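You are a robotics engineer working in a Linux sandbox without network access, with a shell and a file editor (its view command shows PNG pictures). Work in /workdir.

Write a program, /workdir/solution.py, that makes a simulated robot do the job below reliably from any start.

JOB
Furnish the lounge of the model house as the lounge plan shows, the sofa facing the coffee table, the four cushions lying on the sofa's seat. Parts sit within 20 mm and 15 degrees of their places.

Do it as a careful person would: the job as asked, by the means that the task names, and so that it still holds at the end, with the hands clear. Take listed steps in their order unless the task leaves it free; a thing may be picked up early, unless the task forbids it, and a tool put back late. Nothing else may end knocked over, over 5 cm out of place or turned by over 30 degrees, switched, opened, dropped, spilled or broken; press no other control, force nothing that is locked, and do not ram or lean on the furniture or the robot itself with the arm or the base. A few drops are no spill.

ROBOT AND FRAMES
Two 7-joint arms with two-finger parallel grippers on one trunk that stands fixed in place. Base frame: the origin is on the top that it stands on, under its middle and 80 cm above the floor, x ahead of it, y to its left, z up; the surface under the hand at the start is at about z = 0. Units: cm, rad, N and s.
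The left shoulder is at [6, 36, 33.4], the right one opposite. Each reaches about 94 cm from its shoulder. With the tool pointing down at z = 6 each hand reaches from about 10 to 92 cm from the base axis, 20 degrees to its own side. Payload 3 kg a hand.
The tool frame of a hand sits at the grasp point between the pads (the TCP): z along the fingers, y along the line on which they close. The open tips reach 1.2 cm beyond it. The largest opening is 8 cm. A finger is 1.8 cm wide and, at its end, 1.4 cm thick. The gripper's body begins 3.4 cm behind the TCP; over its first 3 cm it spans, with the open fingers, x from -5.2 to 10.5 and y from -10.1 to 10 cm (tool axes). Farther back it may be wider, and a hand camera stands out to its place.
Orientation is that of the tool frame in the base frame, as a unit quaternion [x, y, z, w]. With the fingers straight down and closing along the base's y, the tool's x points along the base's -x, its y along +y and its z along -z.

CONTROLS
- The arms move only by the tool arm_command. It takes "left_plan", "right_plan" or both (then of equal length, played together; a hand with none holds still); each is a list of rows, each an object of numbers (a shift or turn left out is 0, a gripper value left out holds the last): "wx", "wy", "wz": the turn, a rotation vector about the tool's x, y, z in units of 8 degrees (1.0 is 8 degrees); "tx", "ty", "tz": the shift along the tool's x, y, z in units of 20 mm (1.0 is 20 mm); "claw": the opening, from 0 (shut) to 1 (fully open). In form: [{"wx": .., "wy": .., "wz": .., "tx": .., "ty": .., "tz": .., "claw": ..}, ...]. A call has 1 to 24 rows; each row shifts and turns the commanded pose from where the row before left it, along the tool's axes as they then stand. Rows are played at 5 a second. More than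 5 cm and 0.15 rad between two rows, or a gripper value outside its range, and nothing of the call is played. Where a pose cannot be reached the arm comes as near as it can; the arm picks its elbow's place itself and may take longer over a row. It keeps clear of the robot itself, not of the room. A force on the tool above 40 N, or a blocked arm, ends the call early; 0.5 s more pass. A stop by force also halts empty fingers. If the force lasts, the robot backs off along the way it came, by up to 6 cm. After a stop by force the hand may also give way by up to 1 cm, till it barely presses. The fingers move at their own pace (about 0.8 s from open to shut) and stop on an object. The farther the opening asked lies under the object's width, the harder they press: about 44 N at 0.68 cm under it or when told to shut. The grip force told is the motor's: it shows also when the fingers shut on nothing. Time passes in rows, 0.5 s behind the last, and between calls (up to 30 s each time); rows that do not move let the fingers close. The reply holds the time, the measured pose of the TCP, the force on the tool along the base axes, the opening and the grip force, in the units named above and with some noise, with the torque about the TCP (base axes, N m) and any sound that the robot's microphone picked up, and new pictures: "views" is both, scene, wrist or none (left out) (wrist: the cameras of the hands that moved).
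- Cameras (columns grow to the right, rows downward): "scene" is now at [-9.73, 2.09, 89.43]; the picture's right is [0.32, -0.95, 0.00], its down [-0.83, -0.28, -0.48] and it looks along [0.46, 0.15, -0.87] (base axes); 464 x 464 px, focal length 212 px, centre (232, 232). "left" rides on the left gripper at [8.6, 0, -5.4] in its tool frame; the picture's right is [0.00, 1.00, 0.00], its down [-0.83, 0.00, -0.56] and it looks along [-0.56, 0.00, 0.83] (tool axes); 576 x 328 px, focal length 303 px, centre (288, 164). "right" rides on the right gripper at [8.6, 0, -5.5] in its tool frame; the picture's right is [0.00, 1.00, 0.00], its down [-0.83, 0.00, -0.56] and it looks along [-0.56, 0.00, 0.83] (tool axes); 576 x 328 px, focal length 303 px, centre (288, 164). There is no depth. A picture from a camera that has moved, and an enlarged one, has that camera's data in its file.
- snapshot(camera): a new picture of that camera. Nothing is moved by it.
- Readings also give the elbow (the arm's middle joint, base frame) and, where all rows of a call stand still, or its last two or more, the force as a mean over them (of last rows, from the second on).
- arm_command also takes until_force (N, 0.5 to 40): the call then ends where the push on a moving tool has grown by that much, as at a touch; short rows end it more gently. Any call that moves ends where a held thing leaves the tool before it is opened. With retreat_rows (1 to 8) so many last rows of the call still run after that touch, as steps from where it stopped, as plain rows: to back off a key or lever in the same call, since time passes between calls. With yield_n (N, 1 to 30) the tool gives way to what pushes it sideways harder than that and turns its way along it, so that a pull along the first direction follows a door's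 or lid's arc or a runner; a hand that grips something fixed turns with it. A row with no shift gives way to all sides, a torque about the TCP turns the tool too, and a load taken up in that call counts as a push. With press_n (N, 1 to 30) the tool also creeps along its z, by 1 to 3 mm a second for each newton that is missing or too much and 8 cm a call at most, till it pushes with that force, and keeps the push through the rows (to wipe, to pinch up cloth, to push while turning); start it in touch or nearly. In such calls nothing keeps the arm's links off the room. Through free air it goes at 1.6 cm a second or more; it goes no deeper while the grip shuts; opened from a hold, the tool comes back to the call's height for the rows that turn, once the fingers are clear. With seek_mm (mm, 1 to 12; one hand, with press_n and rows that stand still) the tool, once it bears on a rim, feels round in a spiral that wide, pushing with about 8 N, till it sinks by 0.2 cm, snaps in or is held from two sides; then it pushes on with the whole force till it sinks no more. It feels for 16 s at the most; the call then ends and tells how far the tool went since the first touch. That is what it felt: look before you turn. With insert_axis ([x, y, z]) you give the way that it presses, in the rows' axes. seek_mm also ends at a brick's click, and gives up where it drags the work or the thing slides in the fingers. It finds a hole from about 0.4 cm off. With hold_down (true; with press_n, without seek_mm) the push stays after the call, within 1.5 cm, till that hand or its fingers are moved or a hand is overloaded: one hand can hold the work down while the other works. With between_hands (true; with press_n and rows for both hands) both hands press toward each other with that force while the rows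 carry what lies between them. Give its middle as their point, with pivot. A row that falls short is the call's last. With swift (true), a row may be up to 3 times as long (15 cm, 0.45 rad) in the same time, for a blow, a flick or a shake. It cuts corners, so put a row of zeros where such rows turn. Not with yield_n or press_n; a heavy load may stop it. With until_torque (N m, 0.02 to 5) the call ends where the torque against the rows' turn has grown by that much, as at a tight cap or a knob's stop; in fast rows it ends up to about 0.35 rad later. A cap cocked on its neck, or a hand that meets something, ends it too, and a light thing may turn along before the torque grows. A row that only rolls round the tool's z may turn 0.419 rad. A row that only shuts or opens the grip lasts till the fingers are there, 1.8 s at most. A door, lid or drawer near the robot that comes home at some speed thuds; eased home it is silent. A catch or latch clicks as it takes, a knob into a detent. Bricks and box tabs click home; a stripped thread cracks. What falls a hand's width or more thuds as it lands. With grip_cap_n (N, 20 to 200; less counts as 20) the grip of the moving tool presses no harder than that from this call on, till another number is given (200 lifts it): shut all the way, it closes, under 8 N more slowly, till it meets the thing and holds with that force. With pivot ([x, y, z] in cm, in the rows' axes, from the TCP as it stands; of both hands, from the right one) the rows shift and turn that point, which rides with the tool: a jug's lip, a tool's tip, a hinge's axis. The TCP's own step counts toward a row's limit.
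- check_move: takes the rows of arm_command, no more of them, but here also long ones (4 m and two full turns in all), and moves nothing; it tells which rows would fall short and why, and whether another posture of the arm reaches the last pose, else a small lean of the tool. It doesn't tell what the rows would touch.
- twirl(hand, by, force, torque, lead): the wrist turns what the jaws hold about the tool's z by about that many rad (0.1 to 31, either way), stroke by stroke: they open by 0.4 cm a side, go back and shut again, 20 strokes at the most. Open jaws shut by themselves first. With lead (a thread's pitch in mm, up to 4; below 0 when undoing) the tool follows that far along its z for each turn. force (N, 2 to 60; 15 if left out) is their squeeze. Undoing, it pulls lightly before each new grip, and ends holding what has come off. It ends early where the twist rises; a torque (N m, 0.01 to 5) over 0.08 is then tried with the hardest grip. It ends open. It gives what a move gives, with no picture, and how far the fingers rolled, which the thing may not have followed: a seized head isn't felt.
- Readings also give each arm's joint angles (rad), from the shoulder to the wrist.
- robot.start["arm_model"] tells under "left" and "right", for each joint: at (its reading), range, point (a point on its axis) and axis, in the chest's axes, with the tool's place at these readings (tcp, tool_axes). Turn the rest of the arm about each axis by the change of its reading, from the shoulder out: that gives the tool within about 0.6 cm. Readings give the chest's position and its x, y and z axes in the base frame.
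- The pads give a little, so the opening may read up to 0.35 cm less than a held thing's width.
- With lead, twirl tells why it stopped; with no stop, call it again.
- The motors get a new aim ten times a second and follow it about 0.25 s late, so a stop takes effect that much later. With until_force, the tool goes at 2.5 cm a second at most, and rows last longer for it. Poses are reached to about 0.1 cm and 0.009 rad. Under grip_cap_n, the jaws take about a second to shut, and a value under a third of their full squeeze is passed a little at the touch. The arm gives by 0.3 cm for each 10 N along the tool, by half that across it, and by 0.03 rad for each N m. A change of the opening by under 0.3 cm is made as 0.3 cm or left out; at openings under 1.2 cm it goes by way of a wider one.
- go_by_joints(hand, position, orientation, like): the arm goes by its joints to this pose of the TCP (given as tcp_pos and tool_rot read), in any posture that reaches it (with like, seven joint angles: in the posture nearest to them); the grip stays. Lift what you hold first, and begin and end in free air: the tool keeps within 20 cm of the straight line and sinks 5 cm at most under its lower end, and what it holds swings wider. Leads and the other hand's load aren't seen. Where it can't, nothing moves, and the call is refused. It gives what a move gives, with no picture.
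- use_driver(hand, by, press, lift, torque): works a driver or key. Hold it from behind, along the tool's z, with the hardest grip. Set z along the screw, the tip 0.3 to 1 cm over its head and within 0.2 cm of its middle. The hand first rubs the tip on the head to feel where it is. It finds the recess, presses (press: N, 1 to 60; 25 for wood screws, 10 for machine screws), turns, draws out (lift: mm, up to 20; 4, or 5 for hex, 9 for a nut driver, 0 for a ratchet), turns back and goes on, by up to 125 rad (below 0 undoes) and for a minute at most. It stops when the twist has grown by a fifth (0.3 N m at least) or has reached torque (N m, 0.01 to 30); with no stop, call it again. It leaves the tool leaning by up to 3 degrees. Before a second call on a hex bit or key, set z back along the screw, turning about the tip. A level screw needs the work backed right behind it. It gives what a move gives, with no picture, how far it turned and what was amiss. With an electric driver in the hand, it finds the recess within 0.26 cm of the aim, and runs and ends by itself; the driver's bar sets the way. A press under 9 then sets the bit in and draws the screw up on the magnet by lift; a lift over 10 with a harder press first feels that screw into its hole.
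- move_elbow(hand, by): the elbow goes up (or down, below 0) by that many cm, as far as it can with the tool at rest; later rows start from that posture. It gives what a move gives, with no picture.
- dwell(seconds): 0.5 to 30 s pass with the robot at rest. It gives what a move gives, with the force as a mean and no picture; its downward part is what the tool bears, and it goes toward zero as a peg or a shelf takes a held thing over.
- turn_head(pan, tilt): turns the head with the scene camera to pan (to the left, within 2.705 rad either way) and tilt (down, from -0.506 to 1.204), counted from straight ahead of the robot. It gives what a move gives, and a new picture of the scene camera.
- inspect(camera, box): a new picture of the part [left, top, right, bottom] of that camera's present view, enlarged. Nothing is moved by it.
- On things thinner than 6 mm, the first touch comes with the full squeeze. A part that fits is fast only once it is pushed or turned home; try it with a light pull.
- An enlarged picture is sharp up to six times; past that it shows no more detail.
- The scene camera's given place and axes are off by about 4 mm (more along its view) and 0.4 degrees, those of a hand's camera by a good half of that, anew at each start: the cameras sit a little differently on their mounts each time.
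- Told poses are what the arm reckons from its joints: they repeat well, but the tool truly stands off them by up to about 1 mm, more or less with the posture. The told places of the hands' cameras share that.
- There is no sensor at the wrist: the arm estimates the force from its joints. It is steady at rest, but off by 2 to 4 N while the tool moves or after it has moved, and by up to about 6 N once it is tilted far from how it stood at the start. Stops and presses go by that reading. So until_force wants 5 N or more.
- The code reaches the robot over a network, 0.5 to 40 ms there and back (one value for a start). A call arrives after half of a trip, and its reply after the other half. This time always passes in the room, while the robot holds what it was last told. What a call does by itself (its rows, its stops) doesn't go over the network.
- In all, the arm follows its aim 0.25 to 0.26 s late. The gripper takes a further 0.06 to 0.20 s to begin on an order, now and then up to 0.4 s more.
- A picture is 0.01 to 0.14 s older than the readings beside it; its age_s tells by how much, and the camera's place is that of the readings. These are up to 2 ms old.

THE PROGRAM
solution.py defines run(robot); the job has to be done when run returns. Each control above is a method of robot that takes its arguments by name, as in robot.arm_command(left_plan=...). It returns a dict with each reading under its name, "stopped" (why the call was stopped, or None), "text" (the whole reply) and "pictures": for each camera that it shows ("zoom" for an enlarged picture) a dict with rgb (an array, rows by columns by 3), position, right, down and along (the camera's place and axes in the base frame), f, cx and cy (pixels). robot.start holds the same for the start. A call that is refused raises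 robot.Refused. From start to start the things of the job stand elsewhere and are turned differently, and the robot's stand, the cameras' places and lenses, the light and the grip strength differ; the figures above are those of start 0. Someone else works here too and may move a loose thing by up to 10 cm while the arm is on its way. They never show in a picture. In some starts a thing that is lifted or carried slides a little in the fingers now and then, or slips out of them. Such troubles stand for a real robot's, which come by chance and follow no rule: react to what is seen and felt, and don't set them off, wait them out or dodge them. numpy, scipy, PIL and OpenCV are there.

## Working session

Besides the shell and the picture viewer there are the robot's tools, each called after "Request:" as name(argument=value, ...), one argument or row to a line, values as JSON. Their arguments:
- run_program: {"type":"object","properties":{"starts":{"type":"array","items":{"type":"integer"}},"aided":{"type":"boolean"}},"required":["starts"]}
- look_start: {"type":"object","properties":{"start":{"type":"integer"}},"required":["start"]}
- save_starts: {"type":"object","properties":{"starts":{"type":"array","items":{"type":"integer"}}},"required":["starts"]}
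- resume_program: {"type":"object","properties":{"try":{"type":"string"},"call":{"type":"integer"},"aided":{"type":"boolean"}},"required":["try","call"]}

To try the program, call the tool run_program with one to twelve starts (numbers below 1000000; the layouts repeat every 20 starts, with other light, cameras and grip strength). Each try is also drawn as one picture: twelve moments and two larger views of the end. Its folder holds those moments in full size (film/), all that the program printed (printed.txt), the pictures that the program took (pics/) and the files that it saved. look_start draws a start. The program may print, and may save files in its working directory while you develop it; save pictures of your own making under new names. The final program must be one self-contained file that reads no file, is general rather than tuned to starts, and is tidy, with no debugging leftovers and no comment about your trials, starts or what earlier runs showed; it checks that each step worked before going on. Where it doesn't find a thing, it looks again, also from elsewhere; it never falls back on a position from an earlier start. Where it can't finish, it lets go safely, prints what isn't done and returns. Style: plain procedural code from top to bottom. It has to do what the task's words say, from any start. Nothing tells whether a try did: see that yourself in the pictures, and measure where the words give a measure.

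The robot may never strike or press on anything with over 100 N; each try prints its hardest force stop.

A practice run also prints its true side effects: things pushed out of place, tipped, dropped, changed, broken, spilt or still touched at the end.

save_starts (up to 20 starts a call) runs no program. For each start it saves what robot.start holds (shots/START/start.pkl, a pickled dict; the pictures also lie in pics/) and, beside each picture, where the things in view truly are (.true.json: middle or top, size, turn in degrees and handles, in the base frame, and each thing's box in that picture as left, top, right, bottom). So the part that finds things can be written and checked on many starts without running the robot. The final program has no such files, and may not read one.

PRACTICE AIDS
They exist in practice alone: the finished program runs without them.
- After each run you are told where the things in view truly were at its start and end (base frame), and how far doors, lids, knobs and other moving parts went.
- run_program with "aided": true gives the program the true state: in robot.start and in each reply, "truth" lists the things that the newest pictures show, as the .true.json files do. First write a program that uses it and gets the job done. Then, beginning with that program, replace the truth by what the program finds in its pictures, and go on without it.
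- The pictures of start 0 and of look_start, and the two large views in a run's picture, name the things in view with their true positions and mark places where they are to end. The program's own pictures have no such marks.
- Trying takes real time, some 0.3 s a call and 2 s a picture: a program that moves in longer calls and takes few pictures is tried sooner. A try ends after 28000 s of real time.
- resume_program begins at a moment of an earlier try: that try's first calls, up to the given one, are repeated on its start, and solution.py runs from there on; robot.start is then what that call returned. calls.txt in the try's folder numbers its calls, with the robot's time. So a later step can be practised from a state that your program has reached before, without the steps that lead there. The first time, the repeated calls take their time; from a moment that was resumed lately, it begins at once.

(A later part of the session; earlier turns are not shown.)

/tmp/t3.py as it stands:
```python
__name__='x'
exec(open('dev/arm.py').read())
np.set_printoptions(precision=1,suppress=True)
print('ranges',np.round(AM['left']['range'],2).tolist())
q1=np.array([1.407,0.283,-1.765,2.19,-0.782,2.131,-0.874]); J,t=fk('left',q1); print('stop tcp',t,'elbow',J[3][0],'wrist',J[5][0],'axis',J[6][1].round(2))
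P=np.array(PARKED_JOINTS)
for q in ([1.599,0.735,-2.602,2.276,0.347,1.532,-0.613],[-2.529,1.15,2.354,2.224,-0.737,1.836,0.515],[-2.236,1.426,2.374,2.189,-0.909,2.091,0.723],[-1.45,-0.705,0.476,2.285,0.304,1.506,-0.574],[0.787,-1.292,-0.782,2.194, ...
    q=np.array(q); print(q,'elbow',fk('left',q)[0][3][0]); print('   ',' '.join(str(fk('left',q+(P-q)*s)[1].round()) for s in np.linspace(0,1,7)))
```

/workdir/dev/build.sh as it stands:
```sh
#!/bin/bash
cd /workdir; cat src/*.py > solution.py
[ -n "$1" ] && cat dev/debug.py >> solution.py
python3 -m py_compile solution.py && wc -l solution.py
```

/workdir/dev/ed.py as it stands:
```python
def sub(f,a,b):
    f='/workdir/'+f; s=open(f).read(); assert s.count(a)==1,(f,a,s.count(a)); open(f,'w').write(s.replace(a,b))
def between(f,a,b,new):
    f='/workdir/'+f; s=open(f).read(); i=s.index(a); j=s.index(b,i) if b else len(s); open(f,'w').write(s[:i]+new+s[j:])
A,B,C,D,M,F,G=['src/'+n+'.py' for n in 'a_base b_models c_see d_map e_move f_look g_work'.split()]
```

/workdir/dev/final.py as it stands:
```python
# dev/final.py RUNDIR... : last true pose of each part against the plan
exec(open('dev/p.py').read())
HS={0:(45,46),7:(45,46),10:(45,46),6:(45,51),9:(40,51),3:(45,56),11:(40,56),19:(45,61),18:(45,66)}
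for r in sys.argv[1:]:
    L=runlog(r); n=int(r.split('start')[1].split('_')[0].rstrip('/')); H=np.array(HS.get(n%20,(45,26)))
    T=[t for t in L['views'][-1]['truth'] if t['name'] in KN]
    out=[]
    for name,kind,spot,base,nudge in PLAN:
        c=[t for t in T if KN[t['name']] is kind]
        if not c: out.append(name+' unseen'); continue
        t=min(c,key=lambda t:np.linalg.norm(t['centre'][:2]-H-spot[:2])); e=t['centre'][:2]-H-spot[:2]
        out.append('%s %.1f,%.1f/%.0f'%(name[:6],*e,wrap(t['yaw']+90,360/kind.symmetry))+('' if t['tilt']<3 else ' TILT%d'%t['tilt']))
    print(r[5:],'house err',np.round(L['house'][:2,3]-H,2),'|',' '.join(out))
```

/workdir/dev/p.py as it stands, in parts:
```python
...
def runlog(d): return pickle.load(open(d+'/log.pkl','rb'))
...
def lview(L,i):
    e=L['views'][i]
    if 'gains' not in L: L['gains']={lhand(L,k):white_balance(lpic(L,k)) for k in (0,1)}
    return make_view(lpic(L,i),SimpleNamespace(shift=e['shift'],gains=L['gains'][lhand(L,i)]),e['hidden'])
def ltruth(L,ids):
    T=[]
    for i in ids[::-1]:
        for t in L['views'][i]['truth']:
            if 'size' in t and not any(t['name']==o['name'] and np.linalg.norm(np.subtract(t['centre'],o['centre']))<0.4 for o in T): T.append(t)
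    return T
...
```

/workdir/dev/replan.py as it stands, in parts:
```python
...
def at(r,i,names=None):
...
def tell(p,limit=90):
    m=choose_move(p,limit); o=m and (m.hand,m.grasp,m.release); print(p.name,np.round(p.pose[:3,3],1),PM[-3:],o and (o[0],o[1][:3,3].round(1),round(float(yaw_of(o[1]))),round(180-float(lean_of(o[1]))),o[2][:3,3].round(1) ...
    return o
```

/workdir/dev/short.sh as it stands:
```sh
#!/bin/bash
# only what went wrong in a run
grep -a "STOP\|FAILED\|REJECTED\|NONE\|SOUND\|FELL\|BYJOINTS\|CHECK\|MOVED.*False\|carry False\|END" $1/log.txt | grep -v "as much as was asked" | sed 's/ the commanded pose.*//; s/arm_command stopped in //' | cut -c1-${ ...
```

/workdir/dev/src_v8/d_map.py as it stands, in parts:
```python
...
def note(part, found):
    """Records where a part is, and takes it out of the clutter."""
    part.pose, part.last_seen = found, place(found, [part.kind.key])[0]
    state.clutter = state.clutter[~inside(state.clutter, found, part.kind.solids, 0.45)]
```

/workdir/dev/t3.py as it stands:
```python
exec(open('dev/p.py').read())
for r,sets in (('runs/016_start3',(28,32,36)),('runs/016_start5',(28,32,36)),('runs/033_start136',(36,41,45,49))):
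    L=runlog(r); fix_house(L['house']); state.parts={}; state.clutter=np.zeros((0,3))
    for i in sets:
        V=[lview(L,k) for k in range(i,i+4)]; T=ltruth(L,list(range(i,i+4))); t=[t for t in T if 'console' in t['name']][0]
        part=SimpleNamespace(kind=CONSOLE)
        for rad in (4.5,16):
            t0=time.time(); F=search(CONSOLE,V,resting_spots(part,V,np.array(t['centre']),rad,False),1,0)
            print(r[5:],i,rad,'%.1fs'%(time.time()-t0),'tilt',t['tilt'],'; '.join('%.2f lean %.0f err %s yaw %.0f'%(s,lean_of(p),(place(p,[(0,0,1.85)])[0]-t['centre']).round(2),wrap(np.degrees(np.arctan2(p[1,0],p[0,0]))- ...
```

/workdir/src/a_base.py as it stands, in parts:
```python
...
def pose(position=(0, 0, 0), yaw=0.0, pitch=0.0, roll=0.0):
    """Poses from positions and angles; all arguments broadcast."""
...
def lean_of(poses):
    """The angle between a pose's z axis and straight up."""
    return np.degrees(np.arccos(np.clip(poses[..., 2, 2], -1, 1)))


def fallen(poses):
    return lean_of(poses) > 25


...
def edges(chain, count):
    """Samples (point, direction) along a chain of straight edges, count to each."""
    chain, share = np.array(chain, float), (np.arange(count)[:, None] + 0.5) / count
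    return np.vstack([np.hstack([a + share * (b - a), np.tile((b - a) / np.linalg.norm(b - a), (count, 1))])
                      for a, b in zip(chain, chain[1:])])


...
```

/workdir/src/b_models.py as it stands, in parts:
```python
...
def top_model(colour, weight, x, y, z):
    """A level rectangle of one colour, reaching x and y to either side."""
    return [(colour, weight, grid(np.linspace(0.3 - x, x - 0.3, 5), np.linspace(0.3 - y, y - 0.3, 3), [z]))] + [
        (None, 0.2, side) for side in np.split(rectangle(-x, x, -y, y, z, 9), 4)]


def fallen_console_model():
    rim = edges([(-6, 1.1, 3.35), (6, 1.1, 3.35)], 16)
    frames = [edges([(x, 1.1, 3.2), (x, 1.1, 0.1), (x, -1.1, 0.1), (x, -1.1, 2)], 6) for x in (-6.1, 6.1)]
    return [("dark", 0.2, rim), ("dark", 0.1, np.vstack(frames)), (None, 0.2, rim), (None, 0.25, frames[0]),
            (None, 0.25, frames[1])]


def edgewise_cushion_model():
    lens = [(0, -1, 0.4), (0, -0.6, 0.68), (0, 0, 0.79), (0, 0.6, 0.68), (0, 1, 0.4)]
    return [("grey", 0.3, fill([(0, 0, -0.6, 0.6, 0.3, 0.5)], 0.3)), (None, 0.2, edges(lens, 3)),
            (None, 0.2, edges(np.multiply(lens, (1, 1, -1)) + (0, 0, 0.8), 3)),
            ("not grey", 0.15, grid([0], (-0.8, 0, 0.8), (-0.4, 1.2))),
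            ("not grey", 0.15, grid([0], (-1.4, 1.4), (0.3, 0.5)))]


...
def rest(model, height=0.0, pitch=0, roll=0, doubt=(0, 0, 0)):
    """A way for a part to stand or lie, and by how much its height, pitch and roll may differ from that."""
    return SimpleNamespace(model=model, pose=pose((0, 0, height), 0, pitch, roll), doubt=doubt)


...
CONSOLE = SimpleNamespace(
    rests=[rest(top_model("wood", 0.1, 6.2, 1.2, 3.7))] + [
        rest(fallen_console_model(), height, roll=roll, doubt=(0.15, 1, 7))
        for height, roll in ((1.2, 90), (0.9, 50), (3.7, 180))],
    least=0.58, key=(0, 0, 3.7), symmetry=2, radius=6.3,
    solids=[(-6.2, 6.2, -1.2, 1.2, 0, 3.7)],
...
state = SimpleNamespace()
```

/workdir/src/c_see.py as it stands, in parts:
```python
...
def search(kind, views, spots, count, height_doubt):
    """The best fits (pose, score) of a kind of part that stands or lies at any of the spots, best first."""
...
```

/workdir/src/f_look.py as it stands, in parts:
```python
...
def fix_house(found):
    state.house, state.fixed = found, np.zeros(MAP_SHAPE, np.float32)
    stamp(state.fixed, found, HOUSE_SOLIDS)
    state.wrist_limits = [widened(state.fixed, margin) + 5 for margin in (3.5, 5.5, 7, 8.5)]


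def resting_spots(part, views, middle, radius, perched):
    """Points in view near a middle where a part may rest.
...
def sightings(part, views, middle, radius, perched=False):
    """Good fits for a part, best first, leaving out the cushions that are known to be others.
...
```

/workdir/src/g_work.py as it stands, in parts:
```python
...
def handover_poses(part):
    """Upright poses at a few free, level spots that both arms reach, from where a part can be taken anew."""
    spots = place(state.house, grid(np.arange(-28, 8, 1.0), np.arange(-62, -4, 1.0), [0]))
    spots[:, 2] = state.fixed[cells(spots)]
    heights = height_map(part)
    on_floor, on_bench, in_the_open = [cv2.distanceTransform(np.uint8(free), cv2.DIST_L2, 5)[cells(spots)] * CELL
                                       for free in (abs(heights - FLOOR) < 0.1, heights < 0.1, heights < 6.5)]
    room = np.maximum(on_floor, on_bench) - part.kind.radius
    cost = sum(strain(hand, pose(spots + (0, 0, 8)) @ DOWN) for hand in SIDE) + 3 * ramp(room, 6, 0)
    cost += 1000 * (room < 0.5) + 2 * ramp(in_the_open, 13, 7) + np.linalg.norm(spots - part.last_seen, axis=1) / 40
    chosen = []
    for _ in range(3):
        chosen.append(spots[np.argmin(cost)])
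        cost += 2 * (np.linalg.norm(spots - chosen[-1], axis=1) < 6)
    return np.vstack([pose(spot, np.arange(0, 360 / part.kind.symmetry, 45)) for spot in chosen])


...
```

View /workdir/v/a.png

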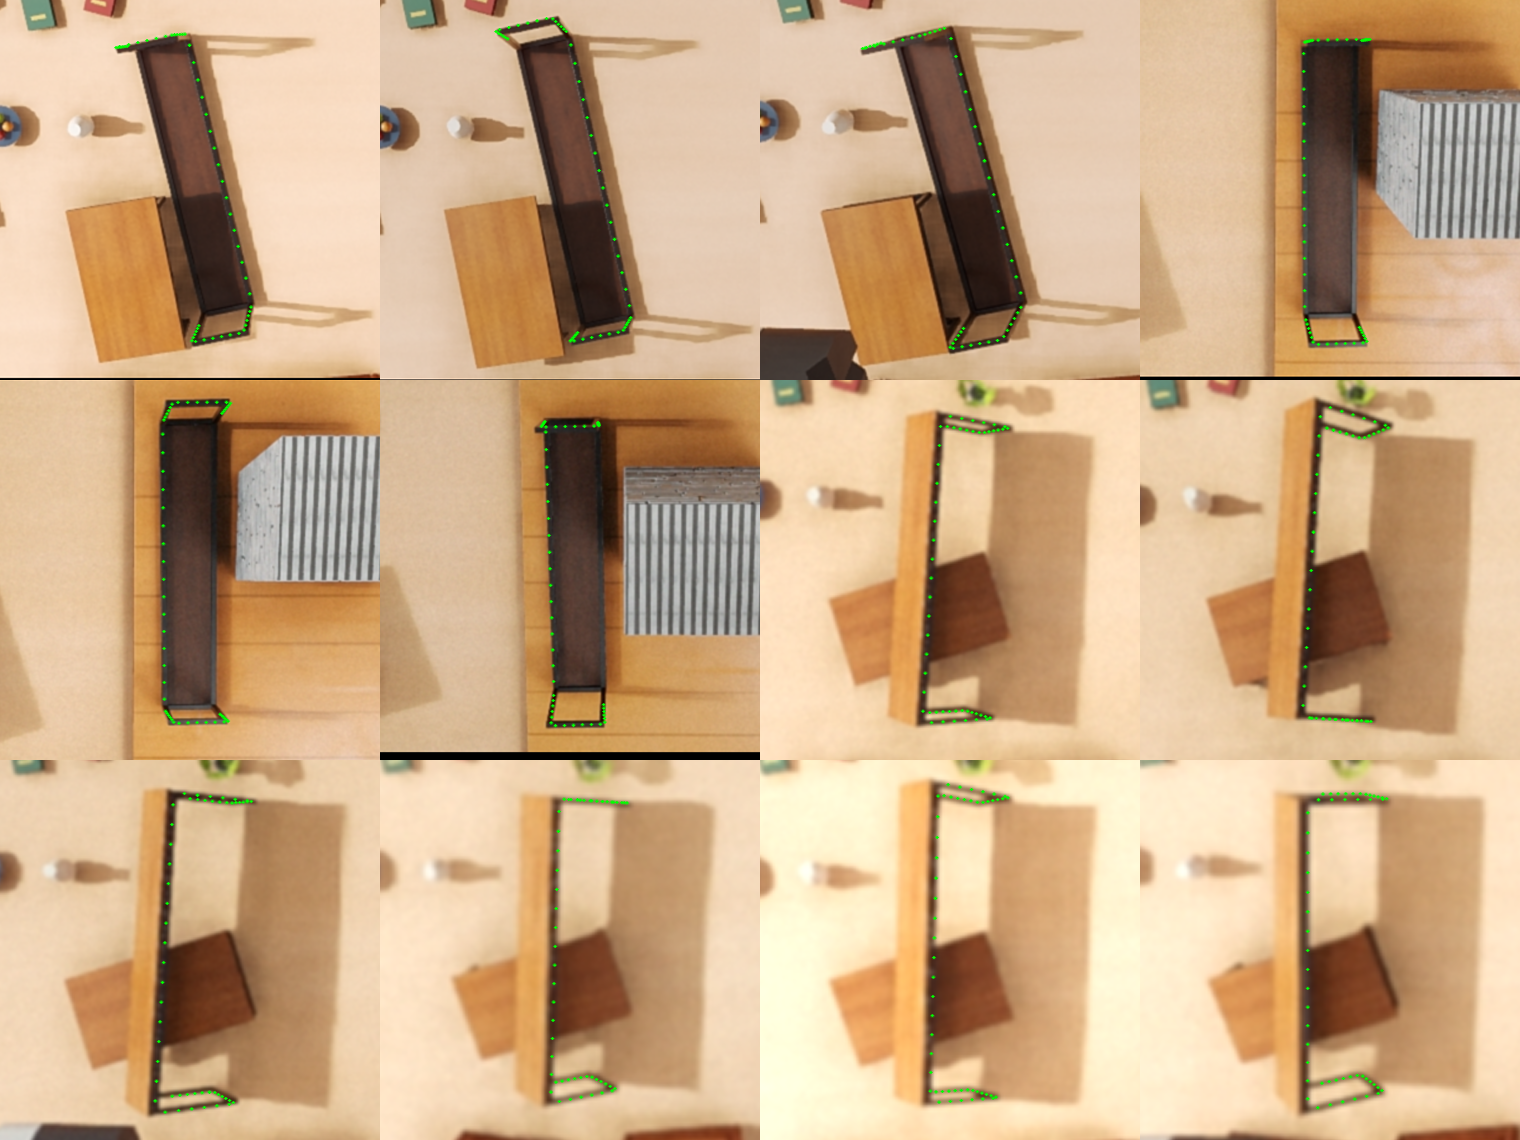

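```bash
cd /workdir && python3 - <<'E'
exec(open('dev/ed.py').read())
between(B,'def fallen_console_model','def edgewise','''def fallen_console_model(*underside):
    rim = edges([(-6, 1.1, 3.35), (6, 1.1, 3.35)], 16)
    return [*(underside or [("dark", 0.08, rim), (None, 0.3, rim)])] + [
        (None, 0.3, edges([(x, 1.1, 3.2), (x, 1.1, 0.1), (x, -1.1, 0.1), (x, -1.1, 2)], 6)) for x in (-6.1, 6.1)]


''')
between(B,'    rests=[rest(top_model("wood", 0.1, 6.2','    least=0.58, key=(0, 0, 3.7)','''    rests=[rest(top_model("wood", 0.1, 6.2, 1.2, 3.7)), rest(fallen_console_model(), 1.2, roll=90, doubt=(0.1, 1, 7)),
           rest(fallen_console_model(), 0.9, roll=50, doubt=(0.1, 1, 7)),
           rest(fallen_console_model(*top_model("dark", 0.2, 6.2, 1.2, 3.45)), 3.7, roll=180)],
''')
E
python3 dev/t3.py | cut -c1-170; grep -a -h "search console" runs/03*/log.txt | grep -a " err " | awk '{for(i=1;i<=NF;i++) if($i=="table"){print $(i+1); break}}' | sort | uniq -c | head -12
cat > dev/t5.py <<'E'
exec(open('dev/p.py').read())
for r in sorted(glob.glob('runs/03[0-3]*')):
    try: L=runlog(r)
    except: continue
    fix_house(L['house']); state.parts={}; state.clutter=np.zeros((0,3)); out=[]; t0=time.time()
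    for e in [e for e in L['events'] if e[0]=='scan'][:5]:
        V=[lview(L,k) for k in e[1]]; T=ltruth(L,e[1]); part=SimpleNamespace(kind=CONSOLE)
        F=search(CONSOLE,V,resting_spots(part,V,np.array(e[2]),28,False),1,0)
        out.append('%.2f/%.2f'%(max([s for p,s in F if not fallen(p)]+[0]),max([s for p,s in F if fallen(p)]+[0])))
    print(r[5:],' '.join(out),'%.0fs'%(time.time()-t0),flush=True)
E
python3 dev/t5.py
```

```text
016_start3 28 4.5 1.5s tilt 180 0.79 lean 180 err [-0.16  0.05 -0.05] yaw 0; 0.64 lean 180 err [-0.2   0.19 -0.05] yaw -2; 0.57 lean 90 err [-0.28  0.45 -0.39] yaw 1
016_start3 28 16 2.9s tilt 180 0.79 lean 180 err [-0.15  0.05 -0.05] yaw 0; 0.58 lean 90 err [-0.28  0.47 -0.35] yaw 1; 0.57 lean 0 err [-0.21  0.3  -0.05] yaw -2
016_start3 32 4.5 1.6s tilt 180 0.72 lean 180 err [-0.19  0.01 -0.05] yaw -1; 0.57 lean 75 err [-0.34  0.47  0.42] yaw 1; 0.57 lean 75 err [-0.34  0.49  0.38] yaw 0
016_start3 32 16 2.3s tilt 180 0.72 lean 180 err [-0.19  0.01 -0.05] yaw -1; 0.57 lean 75 err [-0.35  0.5   0.49] yaw 1; 0.55 lean 0 err [-0.19  0.2  -0.05] yaw -1
016_start3 36 4.5 1.6s tilt 180 0.75 lean 180 err [-0.21  0.06 -0.05] yaw 0; 0.61 lean 88 err [-0.18 -0.23 -0.47] yaw -3; 0.51 lean 19 err [-0.3   0.29  0.29] yaw -0
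016_start3 36 16 3.3s tilt 180 0.75 lean 180 err [-0.22  0.05 -0.05] yaw 0; 0.61 lean 87 err [-0.18 -0.25 -0.46] yaw -3; 0.47 lean 0 err [ 0.43 15.55  1.15] yaw 79
016_start5 28 4.5 1.6s tilt 180 0.72 lean 180 err [-0.06  0.13 -0.05] yaw -1; 0.58 lean 0 err [-0.02 -0.19 -0.05] yaw 0; 0.49 lean 30 err [-0.12  1.08  0.13] yaw 0
016_start5 28 16 3.0s tilt 180 0.72 lean 180 err [-0.06  0.13 -0.05] yaw -1; 0.58 lean 0 err [-0.01 -0.17 -0.05] yaw 1; 0.49 lean 0 err [16.41  3.78 -0.05] yaw 87
016_start5 32 4.5 1.8s tilt 180 0.75 lean 180 err [-0.08  0.19 -0.05] yaw 0; 0.51 lean 72 err [-0.09 -0.22  0.28] yaw -0; 0.51 lean 29 err [-0.15  1.03  0.18] yaw 0
016_start5 32 16 2.5s tilt 180 0.75 lean 180 err [-0.08  0.19 -0.05] yaw 0; 0.52 lean 29 err [-0.14  1.05  0.02] yaw -0; 0.51 lean 0 err [-0.02 -0.4  -0.05] yaw -0
016_start5 36 4.5 1.7s tilt 180 0.76 lean 180 err [-0.05  0.16 -0.05] yaw 0; 0.51 lean 0 err [ 0.    0.2  -0.05] yaw -0; 0.41 lean 180 err [-0.08  0.89 -0.05] yaw -7
016_start5 36 16 3.3s tilt 180 0.77 lean 180 err [-0.05  0.16 -0.05] yaw 0; 0.51 lean 0 err [ 0.    0.2  -0.05] yaw -0; 0.47 lean 102 err [ 12.15 -12.85  -1.7 ] yaw 84
033_start136 36 4.5 1.1s tilt 0 0.94 lean 0 err [-0.07  0.07 -0.05] yaw -0; 0.42 lean 0 err [ 1.21  0.08 -0.05] yaw -0; 0.39 lean 0 err [ 0.29  2.46 -0.05] yaw -2
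033_start136 36 16 3.0s tilt 0 0.94 lean 0 err [-0.07  0.07 -0.05] yaw -0; 0.56 lean 76 err [-0.03  3.52 -0.69] yaw -1; 0.53 lean 56 err [-0.01  3.74 -0.1 ] yaw -2
033_start136 41 4.5 1.5s tilt 49 0.77 lean 53 err [ 0.   -0.02  0.05] yaw 1; 0.62 lean 56 err [ 0.02 -0.14 -1.08] yaw 1; 0.45 lean 0 err [ 0.02  0.55 -0.25] yaw 0
033_start136 41 16 3.1s tilt 49 0.78 lean 53 err [-0.01 -0.02  0.03] yaw 1; 0.58 lean 110 err [-0.03  0.88 -0.67] yaw -1; 0.52 lean 83 err [10.12 -0.05 -1.33] yaw -83
033_start136 45 4.5 1.2s tilt 49 0.71 lean 51 err [-0.08  0.13  0.3 ] yaw 0; 0.57 lean 109 err [-0.13  1.14 -0.14] yaw 1; 0.51 lean 0 err [-0.17  0.7  -0.25] yaw 3
033_start136 45 16 2.9s tilt 49 0.71 lean 51 err [-0.09  0.14  0.32] yaw 0; 0.57 lean 111 err [-0.14  1.17 -0.07] yaw 2; 0.53 lean 92 err [10.01 -0.07 -0.59] yaw -83
033_start136 49 4.5 1.2s tilt 49 0.63 lean 57 err [-0.03  0.08  0.18] yaw -1; 0.53 lean 115 err [ 0.01  1.22 -0.3 ] yaw 0; 0.47 lean 0 err [-0.05  0.37 -0.25] yaw 0
033_start136 49 16 2.7s tilt 49 0.63 lean 57 err [-0.05  0.08  0.22] yaw -1; 0.53 lean 114 err [ 0.01  1.22 -0.28] yaw 0; 0.47 lean 0 err [-0.05  0.37 -0.25] yaw 0
      1 0.52
      2 0.53
      3 0.54
      2 0.56
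      3 0.57
      1 0.58
      5 0.59
      2 0.60
      2 0.61
      5 0.62
      1 0.63
      4 0.64
030_start100 0.54/0.65 0.90/0.55 0.85/0.51 0.76/0.55 0.56/0.46 26s
030_start102 0.49/0.47 0.87/0.50 0.89/0.55 0.68/0.53 0.59/0.47 29s
030_start114 0.55/0.48 0.88/0.47 0.88/0.51 0.69/0.54 0.67/0.46 24s
030_start115 0.53/0.45 0.74/0.48 0.94/0.53 0.87/0.54 0.59/0.46 24s
030_start116 0.50/0.49 0.92/0.55 0.95/0.56 0.77/0.54 0.60/0.46 23s
030_start121 0.56/0.51 0.91/0.53 0.89/0.51 0.73/0.54 0.60/0.45 24s
031_start104 0.47/0.58 0.93/0.54 0.93/0.53 0.68/0.54 0.67/0.46 27s
031_start105 0.47/0.44 0.71/0.48 0.87/0.51 0.78/0.53 0.63/0.45 26s
031_start108 0.50/0.42 0.90/0.45 0.92/0.48 0.78/0.51 0.57/0.46 23s
031_start112 0.50/0.44 0.90/0.46 0.91/0.50 0.73/0.55 0.62/0.49 21s
031_start113 0.53/0.53 0.89/0.51 0.90/0.54 0.62/0.60 0.59/0.48 25s
031_start114 0.46/0.48 0.89/0.47 0.88/0.54 0.68/0.52 0.67/0.46 21s
032_start130 0.47/0.59 0.89/0.56 0.91/0.55 0.74/0.55 0.62/0.47 20s
033_start123 0.46/0.63 0.92/0.57 0.94/0.61 0.75/0.53 0.59/0.45 21s
033_start135 0.51/0.41 0.73/0.47 0.91/0.52 0.87/0.55 0.61/0.48 19s
033_start136 0.47/0.47 0.89/0.49 0.93/0.53 0.77/0.54 0.65/0.49 19s
033_start138 0.42/0.57 0.90/0.50 0.92/0.53 0.71/0.57 0.57/0.49 21s
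```

```bash
cd /workdir && cat > dev/t6.py <<'E'
exec(open('dev/replan.py').read())
L=at('runs/033_start136',44); p=state.parts['console']
V=[lview(L,k) for k in range(41,45)]; p.pose=None
fit=sightings(p,V,p.last_seen,4.5)[0][0]; note(p,fit); t0=time.time(); tell(p); print(time.time()-t0)
for spot in ((38,11-20,0),(30,20,1.2)):
  for yaw in (0,70,150,250):
    for way in CONSOLE.rests[1::2]:
        note(p,pose(spot,yaw)@way.pose); print(round(float(lean_of(way.pose))),yaw,end=' '); tell(p)
E
python3 dev/t6.py; cat dev/plantest.py | head -40
```

```text
console [ 36.7 -19.6   1. ] [7.2, 7.7, 8.6] ('right', array([ 42.7, -20.9,   3.7]), 87, 11, array([20.2,  7.4,  2.3]), 135, 42)
1.4053890705108643
90 0 console [38.  -9.   1.2] [39.9, 130.6, 18.6] ('left', array([ 31.9, -11.2,   2.8]), -90, 36, array([14.2, -3.8,  2.8]), -45, 36)
180 0 console [38.  -9.   3.7] [7.1, 16.4, 16.5] ('left', array([ 31.9, -10.6,   3.8]), -90, 54, array([48.2, -2.3,  4. ]), 45, 36)
90 70 console [38.  -9.   1.2] [116.2, 253.9, 56.5] ('left', array([ 38. , -15.5,   2.8]), -20, 36, array([16.9, -4.5,  2.8]), -20, 36)
180 70 console [38.  -9.   3.7] [12.7, 20.9, 24.8] ('right', array([ 37.4, -15.3,   3.8]), -20, 54, array([10.8,  2.1,  2.8]), -90, 36)
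90 150 console [38.  -9.   1.2] [116.7, 44.5, 44.7] ('left', array([ 44.4, -10.1,   2.8]), -120, 36, array([20.1, -3.4,  2.2]), -135, 54)
180 150 console [38.  -9.   3.7] [110.9, 42.9, 18.3] ('left', array([ 42.5, -13.4,   3.8]), -120, 42, array([21.5, -2.3,  3.8]), -120, 42)
90 250 console [38.  -9.   1.2] [10.1, 258.9, 18.8] ('right', array([ 36. , -14.8,   2.8]), -20, 36, array([22.5,  4.7,  2.8]), 115, 36)
180 250 console [38.  -9.   3.7] [7.3, 254.3, 19.4] ('right', array([ 37.3, -15.2,   3.8]), -20, 42, array([21.8,  6. ,  3.8]), 115, 42)
90 0 console [30.  20.   2.4] [257.1, 112.0, 19.6] ('left', array([23.9, 17.8,  4. ]), -90, 36, array([14.2, -3.8,  2.8]), -45, 36)
180 0 console [30.  20.   4.9] [254.1, 9.6, 17.1] ('right', array([23.9, 18.5,  5. ]), 90, 42, array([37.8,  2.2,  3.9]), 90, 48)
90 70 console [30.  20.   2.4] [116.2, 31.4, 52.9] ('left', array([30. , 13.5,  4. ]), 160, 36, array([20.1, -3.4,  2.2]), -135, 54)
180 70 console [30.  20.   4.9] [256.1, 39.5, 18.1] ('right', array([33.5, 25.2,  5. ]), -20, 42, array([15.7,  8.2,  3.8]), 25, 42)
90 150 console [30.  20.   2.4] [116.7, 40.6, 48.7] ('right', array([25.8, 25. ,  4. ]), -120, 36, array([23. ,  3.6,  2.2]), 90, 54)
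180 150 console [30.  20.   4.9] [11.3, 109.4, 118.3] None
90 250 console [30.  20.   2.4] [120.9, 118.8, 45.0] ('right', array([28. , 14.2,  4. ]), -20, 36, array([22.5,  4.7,  2.8]), 115, 36)
180 250 console [30.  20.   4.9] [7.7, 111.6, 28.4] ('right', array([33.5, 25.2,  5. ]), -20, 42, array([11.7,  5.5,  3.8]), 70, 42)
exec(open('dev/p.py').read())
def setup(s):
    D=data(s); T=truths(D)
    state.readings={}
    for h in SIDE:
        P=parking(h); state.readings[h+'_tcp_pos']=P[:3,3]; state.readings[h+'_tool_rot']=Rotation.from_matrix(P[:3,:3]).as_quat()
    state.parts = {name: SimpleNamespace(name=name, kind=kind, spot=np.array(spot), base=base, nudge=nudge, pose=None,last_seen=None, failed=[], mistaken=[]) for name, kind, spot, base, nudge in PLAN}
    fix_house(pose(D['H'])); cl=[np.zeros((0,3))]
    for t in T:
        if t['name'] in KN:
            p=[p for p in state.parts.values() if p.kind is KN[t['name']] and p.pose is None]
            if p:
                p[0].pose=tpose(t)
                if t['tilt']>45: p[0].pose=pose((*t['centre'][:2],.42),t['yaw'],77)@pose((0,0,-1))
                p[0].last_seen=p[0].pose[:3,3]
        elif 'size' in t and t['name']!='model house' and t['centre'][1]<D['H'][1]-36:
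            a,b,c=np.array(t['size'])/2
            cl.append(place(pose(t['centre'],t['yaw']),fill([(-a,a,-b,b,c,c)],.2)))
    state.clutter=np.vstack(cl); state.clutter=state.clutter[state.clutter[:,2]>.25]
if __name__=='__main__':
  reachable=lambda *a: True; make_way=lambda h: None
  _pm=plan_moves; PM=[]
  def plan_moves(*a,**k): o=_pm(*a,**k); PM.append(round(float(min(m.cost for m in o)),1)); return o
  cv2.setNumThreads(1)
  for s in map(int,sys.argv[1:]):
    setup(s); t0=time.time(); out='%2d'%s
    for limit in (10,20,90):
      for p in state.parts.values():
        for k in range(4):
            if p.pose is None or in_place(p) or not supported(p): break
            o=choose_move(p,90 if state.fixed[cells(p.last_seen)] else limit); nm=p.name.split()[-1][:4] if p.kind is not CUSHION else 'c'
            if o is None: out+=' (%s %.0f)'%(nm,min(PM[-2:])); break
            h,g,r=o.hand,o.grasp,o.release; z=route(h,g,r,p,np.linalg.inv(p.pose)@g)[:,2,3].max()-max(g[2,3],r[2,3])
            p.pose=r@np.linalg.inv(g)@p.pose; p.last_seen=p.pose[:3,3]
            out+=' %s%s:%s%.0f'%(nm,'' if in_place(p) else '>',h[0],o.cost)+'!'*(o.span!=p.kind.width)+('/%.0f'%(180-lean_of(g)) if lean_of(g)<179 else '')+('^%.0f'%z if z>9 else '')
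    print(out,'t',round(time.time()-t0),flush=True)
```

```bash
cd /workdir && python3 - <<'E'
exec(open('dev/ed.py').read())
sub(G,'''    return np.vstack([pose(spot, np.arange(0, 360 / part.kind.symmetry, 45)) for spot in chosen])''','''    turns = np.arange(0, 360 if fallen(part.pose) else 360 / part.kind.symmetry, 45)
    return np.vstack([pose(spot, turns) for spot in chosen])''')
E
python3 dev/t6.py | cut -c1-150; dev/build.sh debug
```

```text
console [ 36.7 -19.6   1. ] [4.3, 6.1, 8.5] ('right', array([ 42.7, -20.9,   3.7]), 87, 11, array([40.7, -3.3,  3.5]), -45, 42)
3.5856034755706787
90 0 console [38.  -9.   1.2] [108.4, 130.6, 18.6] ('left', array([ 31.9, -11.2,   2.8]), -90, 36, array([14.2, -3.8,  2.8]), -45, 36)
180 0 console [38.  -9.   3.7] [9.8, 16.4, 16.5] ('left', array([ 31.9, -10.6,   3.8]), -90, 54, array([48.2, -2.3,  4. ]), 45, 36)
90 70 console [38.  -9.   1.2] [10.1, 252.1, 19.2] ('left', array([ 38. , -15.5,   2.8]), -20, 36, array([12.4, -2.5,  2.8]), -65, 36)
180 70 console [38.  -9.   3.7] [7.3, 18.0, 17.1] ('left', array([ 37.3, -15.2,   3.8]), -20, 42, array([12.1, -1.9,  3.8]), -65, 42)
90 150 console [38.  -9.   1.2] [38.6, 44.5, 41.7] ('left', array([ 43.3, -12.1,   2.8]), -120, 36, array([42.4,  7.9,  4. ]), 15, 36)
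180 150 console [38.  -9.   3.7] [11.8, 42.9, 18.3] ('left', array([ 42.5, -13.4,   3.8]), -120, 42, array([21.5, -2.3,  3.8]), -120, 42)
90 250 console [38.  -9.   1.2] [109.4, 255.0, 18.8] ('right', array([ 36. , -14.8,   2.8]), -20, 36, array([22.5,  4.7,  2.8]), 115, 36)
180 250 console [38.  -9.   3.7] [9.7, 254.0, 19.4] ('right', array([ 37.3, -15.2,   3.8]), -20, 42, array([21.8,  6. ,  3.8]), 115, 42)
90 0 console [30.  20.   2.4] [8.0, 9.7, 19.6] ('right', array([23.9, 17.8,  4. ]), 90, 36, array([13.8,  7.5,  2.2]), 45, 54)
180 0 console [30.  20.   4.9] [7.3, 9.6, 17.1] ('right', array([23.9, 18.5,  5. ]), 90, 42, array([37.8,  2.2,  3.9]), 90, 48)
90 70 console [30.  20.   2.4] [10.1, 28.5, 16.2] ('left', array([34.2, 25. ,  4. ]), -20, 36, array([44.5, -4.4,  4. ]), -155, 36)
180 70 console [30.  20.   4.9] [7.7, 39.5, 16.3] ('left', array([33.5, 25.2,  5. ]), -20, 42, array([45.2, -4.1,  5. ]), -155, 42)
90 150 console [30.  20.   2.4] [38.6, 40.6, 22.9] ('right', array([24.7, 23. ,  4. ]), -120, 36, array([22.8,  3.7,  2.8]), 105, 36)
180 150 console [30.  20.   4.9] [257.0, 108.9, 21.7] ('right', array([24. , 21.7,  5. ]), -120, 42, array([22.5,  5.1,  3.8]), 105, 42)
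90 250 console [30.  20.   2.4] [255.9, 111.3, 45.0] ('right', array([28. , 14.2,  4. ]), -20, 36, array([22.5,  4.7,  2.8]), 115, 36)
180 250 console [30.  20.   4.9] [253.2, 110.7, 25.5] ('right', array([33.5, 25.2,  5. ]), -20, 42, array([11.7,  5.5,  3.8]), 70, 42)
1261 solution.py
```

Request:
resume_program(
  try="033_start136",
  call=177,
  aided=true,
)

```text
start 136: the program ran to its end; ended at 1268 s after 605 calls; force stops 0; side effects: none; picture: runs/034_start136/film.png
truly, at the start (base frame, cm): miniature grey sofa middle [30.0, 28.0, 3.2], turned 0.0 degrees; miniature console table middle [36.6, -15.0, 1.9], turned -89.0 degrees; miniature floor lamp middle [41.5, -33.1, 4.2], turned 6.0 degrees; miniature coffee table middle [38.7, -22.5, 1.1], turned 17.0 degrees; miniature box tree middle [59.7, 16.3, 12.8], turned -90.0 degrees; miniature log middle [58.9, 17.8, 4.7], turned -90.0 degrees; miniature log middle [58.7, 17.0, 4.4], turned -90.0 degrees; miniature log middle [59.0, 18.5, 4.4], turned -90.0 degrees; model house middle [45.0, 26.0, 20.6], turned -90.0 degrees; miniature log middle [59.0, 16.5, 3.4], turned -90.0 degrees; miniature log middle [58.7, 18.4, 3.5], turned -90.0 degrees; miniature log middle [58.9, 19.0, 3.4], turned -90.0 degrees; miniature armchair middle [48.0, -24.5, 1.8], turned -10.0 degrees; miniature armchair middle [47.5, -16.5, 1.8], turned 5.0 degrees; soft dusting brush middle [37.5, -39.6, 0.5], turned -1.0 degrees; floor veneer strip middle [52.0, -32.5, 0.1], turned 0.0 degrees
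truly, at the end (base frame, cm): miniature grey sofa middle [44.1, 15.9, 3.2], turned -90.0 degrees; miniature cushion middle [38.2, 17.3, 3.7], turned 0.0 degrees; miniature cushion middle [46.0, 17.2, 3.7], turned 90.0 degrees; miniature cushion middle [41.9, 17.2, 3.7], turned -90.0 degrees; miniature cushion middle [49.8, 17.1, 3.7], turned -91.0 degrees; miniature console table middle [43.8, 9.6, 3.1], turned -91.0 degrees; miniature potted palm middle [47.2, 10.0, 6.0], turned -94.0 degrees; miniature floor lamp middle [54.3, 9.2, 5.4], turned -90.0 degrees; miniature coffee table middle [44.1, 24.3, 2.3], turned 90.0 degrees
truly, parts that move: keep box lid turns from 0 (shut) to 105 (open) degrees: -0 at the start, -0 to -0 on the way, -0 at the end; engraver hood turns from 0 (shut) to 135 (open) degrees: -0 at the start, -0 to -0 on the way, -0 at the end; curing box door turns from 0 (shut) to 115 (open) degrees: 0 at the start, 0 to 0 on the way, 0 at the end; right work clamp turns from 0 (shut) to 90 (open) degrees: 90 at the start, 90 to 90 on the way, 90 at the end; miniature lamp switch slides from 0 (shut) to 4 (open) mm: 0 at the start, 0 to 0 on the way, 0 at the end
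The lounge is furnished as the plan shows.
```

```bash
cd /workdir && N=30 dev/short.sh runs/034_start136; grep -a "console\|pick\|carry\|lower\|PARKED" runs/034_start136/log.txt | cut -c1-190 | sed -n 1,200p | awk '/plan console/{f=1} f' | head -30; python3 dev/final.py runs/034_start136
```

```text
[ 99]    CHECK left_plan 4 rows (row 4: the arm would meet the other arm; short by 3.0 cm and 0.0 rad; no clear posture reaches the last pose 
[109]  plan back grey cushion direct/via [13.8, 16.5, 18.4] NONE
[119]  plan front grey cushion direct/via [10.6, 13.7, 11.5] NONE
[164]  plan coffee table direct/via [123.1, 126.6] NONE
[380] MOVED console False t=744 clock 908
[394]    BYJOINTS right [32.14, -61.96, 60.12] [0.721, -0.951, -0.698, 1.808, -0.634, 2.058, 0.454]
[481]    FELL SHORT left [20.4, -25.8, 24.2] of [20.5, -28.4, 24.3] elbows [22.5, 18.91, 55.9] [-3.51, -34.99, 64.61] q [0.555, 0.614, 0.777, 1.677, 0
[553]    BYJOINTS left [31.78, 62.14, 59.76] [-2.457, 0.944, 2.443, 1.824, -0.616, 2.044, 0.442]
[605] END t=1043 cpu=152 rss=386
[357]  plan console direct/via [5.0, 8.2] right pick [42.8, -20.9, 3.5] yaw 86 lean 11 drop [20.2, 3.4, 2.3] yaw 135 lean 42
[361]   glance console #116 0.52 err 0.10,-0.18,0.17 yaw -1 lean 53/49 
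[366]   lower stop 0.01 F [-0.1, 0.6, -0.5]
[367]   pick ok w 0.17
[370]   carry True w 0.17 at [20.2, 3.4, 3.8]
[373]   lower stop 0.14 F [-3.0, -0.7, -0.3]
[380]   glance console #117 0.95 err -0.12,-0.14,-0.05 yaw 0 lean 0/0 
[380] MOVED console False t=744 clock 908
[391]    search console table 0.94 err -0.13,0.15,-0.05 yaw 0 lean 0/0; 0.30
[395]  plan console direct/via [3.6, 6.6] left pick [17.1, -2.1, 3.6] yaw -134 lean 0 drop [44.0, 9.6, 4.8] yaw 180 lean 0
[400]   glance console #122 0.86 err 0.08,0.16,-0.05 yaw 0 lean 0/0 
[405]   lower stop -0.05 F [0.4, 0.3, 0.7]
[406]   pick ok w 2.35
[409]   carry True w 2.35 at [44.0, 9.8, 7.8]
[412]   lower stop 0.35 F [0.0, 1.0, 1.6]
[418]   glance console #123 0.72 err 0.09,0.24,-0.05 yaw 1 lean 0/0 
[418] MOVED console True t=802 clock 977
[430]  plan palm direct/via [3.6, 5.5, 8.8] left pick [29.1, -20.2, 1.4] yaw 178 lean 0 drop [47.4, 9.8, 6.3] yaw 38 lean 0
[438]   lower stop 0.11 F [0.5, -0.6, 0.2]
[439]   pick ok w 1.68
[443]   carry True w 1.68 at [47.4, 9.8, 7.8]
[446]   lower stop 0.37 F [0.6, -0.2, 0.2]
[462]    search console table 0.72 err 0.04,0.11,-0.05 yaw 0 lean 0/0; 0.40
[497]  plan back grey cushion direct/via [13.0, 16.0, 19.1] left pick [19.1, -23.4, 1.4] yaw -151 lean 12 drop [46.5, 17.3, 4.7] yaw 0 lean 12
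[504]   lower stop -0.05 F [0.4, 0.3, 2.0]
[505]   pick ok w 1.94
[508]   carry True w 1.94 at [46.4, 17.4, 7.8]
[511]   lower stop 0.08 F [1.4, -0.4, -0.5]
[528]  plan front grey cushion direct/via [18.2, 21.9, 23.8] left pick [22.2, -29.7, 1.2] yaw -172 lean 0 drop [42.5, 17.3, 4.5] yaw -180 lean 0
[536]   lower stop -0.04 F [-1.2, 0.5, 0.6]
034_start136 house err [-0.11  0.1 ] | lamp 0.0,0.0/0 sofa 0.1,0.4/0 back b -0.0,0.9/-1 back g 0.0,1.0/0 front  -0.1,1.0/0 front  0.0,1.1/0 coffee 0.1,0.1/0 consol -0.2,-0.8/-1 palm -0.3,-0.4/-4
```

Request:
resume_program(
  try="033_start123",
  call=331,
  aided=true,
)

```text
start 123: the program ran to its end; ended at 1673 s after 988 calls; force stops 0; side effects: none; picture: runs/035_start123/film.png
truly, at the start (base frame, cm): miniature grey sofa middle [30.0, 58.0, 3.2], turned 0.0 degrees; miniature console table middle [35.3, 14.4, 1.9], turned -84.0 degrees; miniature floor lamp middle [30.5, -5.2, 4.2], turned 108.0 degrees; miniature coffee table middle [39.9, 5.2, 1.1], turned -80.0 degrees; miniature box tree middle [59.7, 46.3, 12.8], turned -90.0 degrees; keep box lid middle [65.6, -5.0, 5.9], turned to -0.0 degrees (shut 0.0, open 105.0); miniature armchair middle [48.0, 5.5, 1.8], turned -10.0 degrees; model house middle [45.0, 56.0, 20.6], turned -90.0 degrees; miniature armchair middle [47.5, 13.5, 1.8], turned 5.0 degrees; miniature rug middle [62.4, 11.2, 0.1], its own corners [[55.4, 16.7, 0.1], [55.3, 6.8, 0.1], [69.2, 6.0, 0.1], [69.3, 15.8, 0.1]], 100% lying open; wooden keep box middle [66.0, -5.0, 2.8], turned -90.0 degrees; floor veneer strip middle [52.0, -2.5, 0.1], turned 0.0 degrees; floor veneer strip middle [52.0, -5.7, 0.1], turned 2.0 degrees; miniature log middle [58.9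, 47.8, 4.7], turned -90.0 degrees; miniature log middle [59.0, 48.5, 4.4], turned -90.0 degrees; miniature log middle [58.7, 47.0, 4.4], turned -90.0 degrees
truly, at the end (base frame, cm): miniature grey sofa middle [43.7, 45.6, 3.2], turned -90.0 degrees; miniature cushion middle [39.6, 41.1, 1.6], turned -145.0 degrees; miniature cushion middle [50.0, 46.9, 3.7], turned -90.0 degrees; miniature cushion middle [41.8, 47.0, 3.7], turned 90.0 degrees; miniature cushion middle [38.2, 46.9, 3.7], turned -180.0 degrees; miniature console table middle [44.0, 39.4, 3.1], turned -90.0 degrees; miniature potted palm middle [47.7, 39.5, 6.0], turned -94.0 degrees; miniature floor lamp middle [54.4, 39.1, 5.4], turned -89.0 degrees; miniature coffee table middle [44.1, 54.1, 2.3], turned -90.0 degrees
truly, parts that move: keep box lid turns from 0 (shut) to 105 (open) degrees: -0 at the start, -0 to -0 on the way, -0 at the end; curing box door turns from 0 (shut) to 115 (open) degrees: 0 at the start, 0 to 0 on the way, 0 at the end; miniature lamp switch slides from 0 (shut) to 4 (open) mm: 0 at the start, 0 to 0 on the way, 0 at the end
Not done: back grey cushion
```

```bash
cd /workdir && N=30 dev/short.sh runs/035_start123; grep -a "search.*cushion\|plan\|MOVED" runs/035_start123/log.txt | cut -c1-230 | head -24; grep -a "FELL\|CHECK" runs/034_start136/log.txt | cut -c1-420; grep -a -B4 "FELL" runs/034_start136/log.txt | cut -c1-150
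```

```text
[171]    BYJOINTS left [31.89, 62.1, 59.88] [-2.47, 0.929, 2.443, 1.819, -0.609, 2.037, 0.433]
[320]    BYJOINTS left [31.87, 62.11, 60.01] [1.513, 0.621, -2.632, 1.859, 0.297, 1.836, -0.597]
[988] END t=1379 cpu=185 rss=448
[ 22]    search cushion 0.47; 0.43; 0.41; 0.41; 0.40; 0.40
[ 32]    search cushion 0.41; 0.41; 0.40; 0.40; 0.38; 0.36
[ 42]    search cushion 0.89 err -0.00,-0.09,0.00 yaw 0 lean 0/0 tint 0.15; 0.47; 0.45; 0.45; 0.44; 0.41
[ 52]    search cushion 0.90 err 0.02,-0.07,0.00 yaw 1 lean 0/0 tint 0.15; 0.41; 0.38; 0.37; 0.37; 0.36
[ 62]    search cushion 0.59 err 0.15,-0.10,0.00 yaw -0 lean 0/0 tint 0.20; 0.51; 0.49; 0.48; 0.48; 0.39
[ 72]    search cushion 0.55 err -0.39,0.25,0.65 yaw -29 lean 90/0 tint 0.19; 0.54 err -4.93,2.88,4.55 yaw -36 lean 90/0 tint 0.11; 0.53 err 0.07,-0.05,0.00 yaw 0 lean 0/0 tint 0.21; 0.53 err -3.85,1.72,4.55 yaw -40 lean 90/0 tint
[ 72]    search PERCHED cushion 0.62 err -0.53,-0.08,2.53 yaw -42 lean 90/0 tint 0.20; 0.61 err -4.87,2.94,3.46 yaw -39 lean 90/0 tint 0.11; 0.61 err -3.83,1.79,3.28 yaw -40 lean 90/0 tint -0.31; 0.56 err 2.30,1.83,3.23 yaw 42 lea
[ 82]    search cushion 0.73 err 0.12,0.11,-0.00 yaw 1 lean 0/0 tint 0.05; 0.69 err 0.01,0.10,-0.00 yaw 0 lean 0/0 tint 0.05; 0.48; 0.46; 0.37; 0.37
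[ 92]    search cushion 0.73 err 0.08,-0.01,-0.00 yaw 0 lean 0/0 tint 0.05; 0.72 err 0.09,0.00,-0.00 yaw -0 lean 0/0 tint 0.05; 0.51; 0.51; 0.50; 0.49
[ 93]  plan back blue cushion direct/via [5.8, 8.9, 14.2] left pick [46.1, 46.5, 4.5] yaw 90 lean 0 drop [49.4, 46.9, 4.5] yaw 0 lean 0
[118] MOVED back blue cushion True t=602 clock 851
[128]    search cushion 0.46; 0.43; 0.42; 0.42; 0.41; 0.36
[138]    search cushion 0.41; 0.41; 0.40; 0.39; 0.36; 0.36
[148]    search cushion 0.83 err 0.29,-0.23,0.80 yaw 1 lean 0/0 tint 0.15; 0.44; 0.43; 0.43; 0.43; 0.41
[158]    search cushion 0.81 err 0.08,-0.18,0.80 yaw 1 lean 0/0 tint 0.14; 0.42; 0.41; 0.40; 0.39; 0.35
[168]    search cushion 0.72 err -0.32,0.02,0.80 yaw -1 lean 0/0 tint 0.05; 0.65 err 0.13,-0.09,-0.00 yaw -2 lean 0/0 tint 0.05; 0.59 err 0.08,-0.14,0.00 yaw 0 lean 0/0 tint 0.20; 0.46; 0.43; 0.43
[181]    search cushion 0.59 err -0.07,0.07,0.65 yaw -41 lean 90/0 tint 0.14; 0.55 err -0.60,-0.20,4.35 yaw -16 lean 90/0 tint 0.19; 0.51; 0.50; 0.49; 0.49
[181]    search PERCHED cushion 0.69 err -0.30,-0.10,2.85 yaw -32 lean 90/0 tint 0.22; 0.58 err -4.18,1.92,3.47 yaw -29 lean 90/0 tint 0.03; 0.55 err -0.17,-3.98,1.57 yaw -15 lean 90/0 tint 0.05; 0.54 err -2.93,1.94,3.46 yaw -18 l
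[192]    search cushion 0.45; 0.40; 0.39; 0.38; 0.36; 0.35
[202]    search cushion 0.81 err 0.61,-0.19,0.80 yaw -0 lean 0/0 tint 0.15; 0.36; 0.36; 0.36; 0.35; 0.33
[212]    search cushion 0.82 err 0.41,-0.14,0.80 yaw 0 lean 0/0 tint 0.14; 0.35; 0.34; 0.34; 0.33; 0.32
[222]    search cushion 0.81 err 0.09,-0.26,0.80 yaw 1 lean 0/0 tint 0.14; 0.43; 0.36; 0.35; 0.35; 0.35
[232]    search cushion 0.66 err -0.19,-0.07,0.80 yaw -2 lean 0/0 tint 0.05; 0.62 err 0.11,-0.13,0.00 yaw -0 lean 0/0 tint 0.21; 0.61 err 0.03,0.02,0.80 yaw 2 lean 0/0 tint 0.05; 0.51; 0.44; 0.44
[242]    search cushion 0.59 err -0.26,0.15,0.65 yaw -31 lean 90/0 tint 0.21; 0.55 err -3.99,1.66,4.55 yaw -38 lean 90/0 tint -0.27; 0.53 err 0.11,-0.12,0.00 yaw 1 lean 0/0 tint 0.22; 0.53 err -2.29,1.70,4.55 yaw -20 lean 90/0 tin
[ 99]    CHECK left_plan 4 rows (row 4: the arm would meet the other arm; short by 3.0 cm and 0.0 rad; no clear posture reaches the last pose 
[481]    FELL SHORT left [20.4, -25.8, 24.2] of [20.5, -28.4, 24.3] elbows [22.5, 18.91, 55.9] [-3.51, -34.99, 64.61] q [0.555, 0.614, 0.777, 1.677, 0.159, 1.192, 1.203] ['left hand out of reach, approached as far as the arm can: row 3 (row 3: the arm would meet the other arm; short by 2.8 cm and 0.0 rad)']
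[462]    search console table 0.72 err 0.04,0.11,-0.05 yaw 0 lean 0/0; 0.40
[462]    search potted palm 0.80 err 0.13,0.04,-0.05 yaw -5 lean 0/0; 0.41
[472]  scan [47.3, 10.0, 6.4] 2.0 0 views [134, 135, 136, 137]
[472]    search potted palm 0.83 err 0.10,0.06,-0.05 yaw -2 lean 0/0; 0.38
[481]    FELL SHORT left [20.4, -25.8, 24.2] of [20.5, -28.4, 24.3] elbows [22.5, 18.91, 55.9] [-3.51, -34.99, 64.61] q [0.555, 0.614, 0.777, 1.677, 0
```

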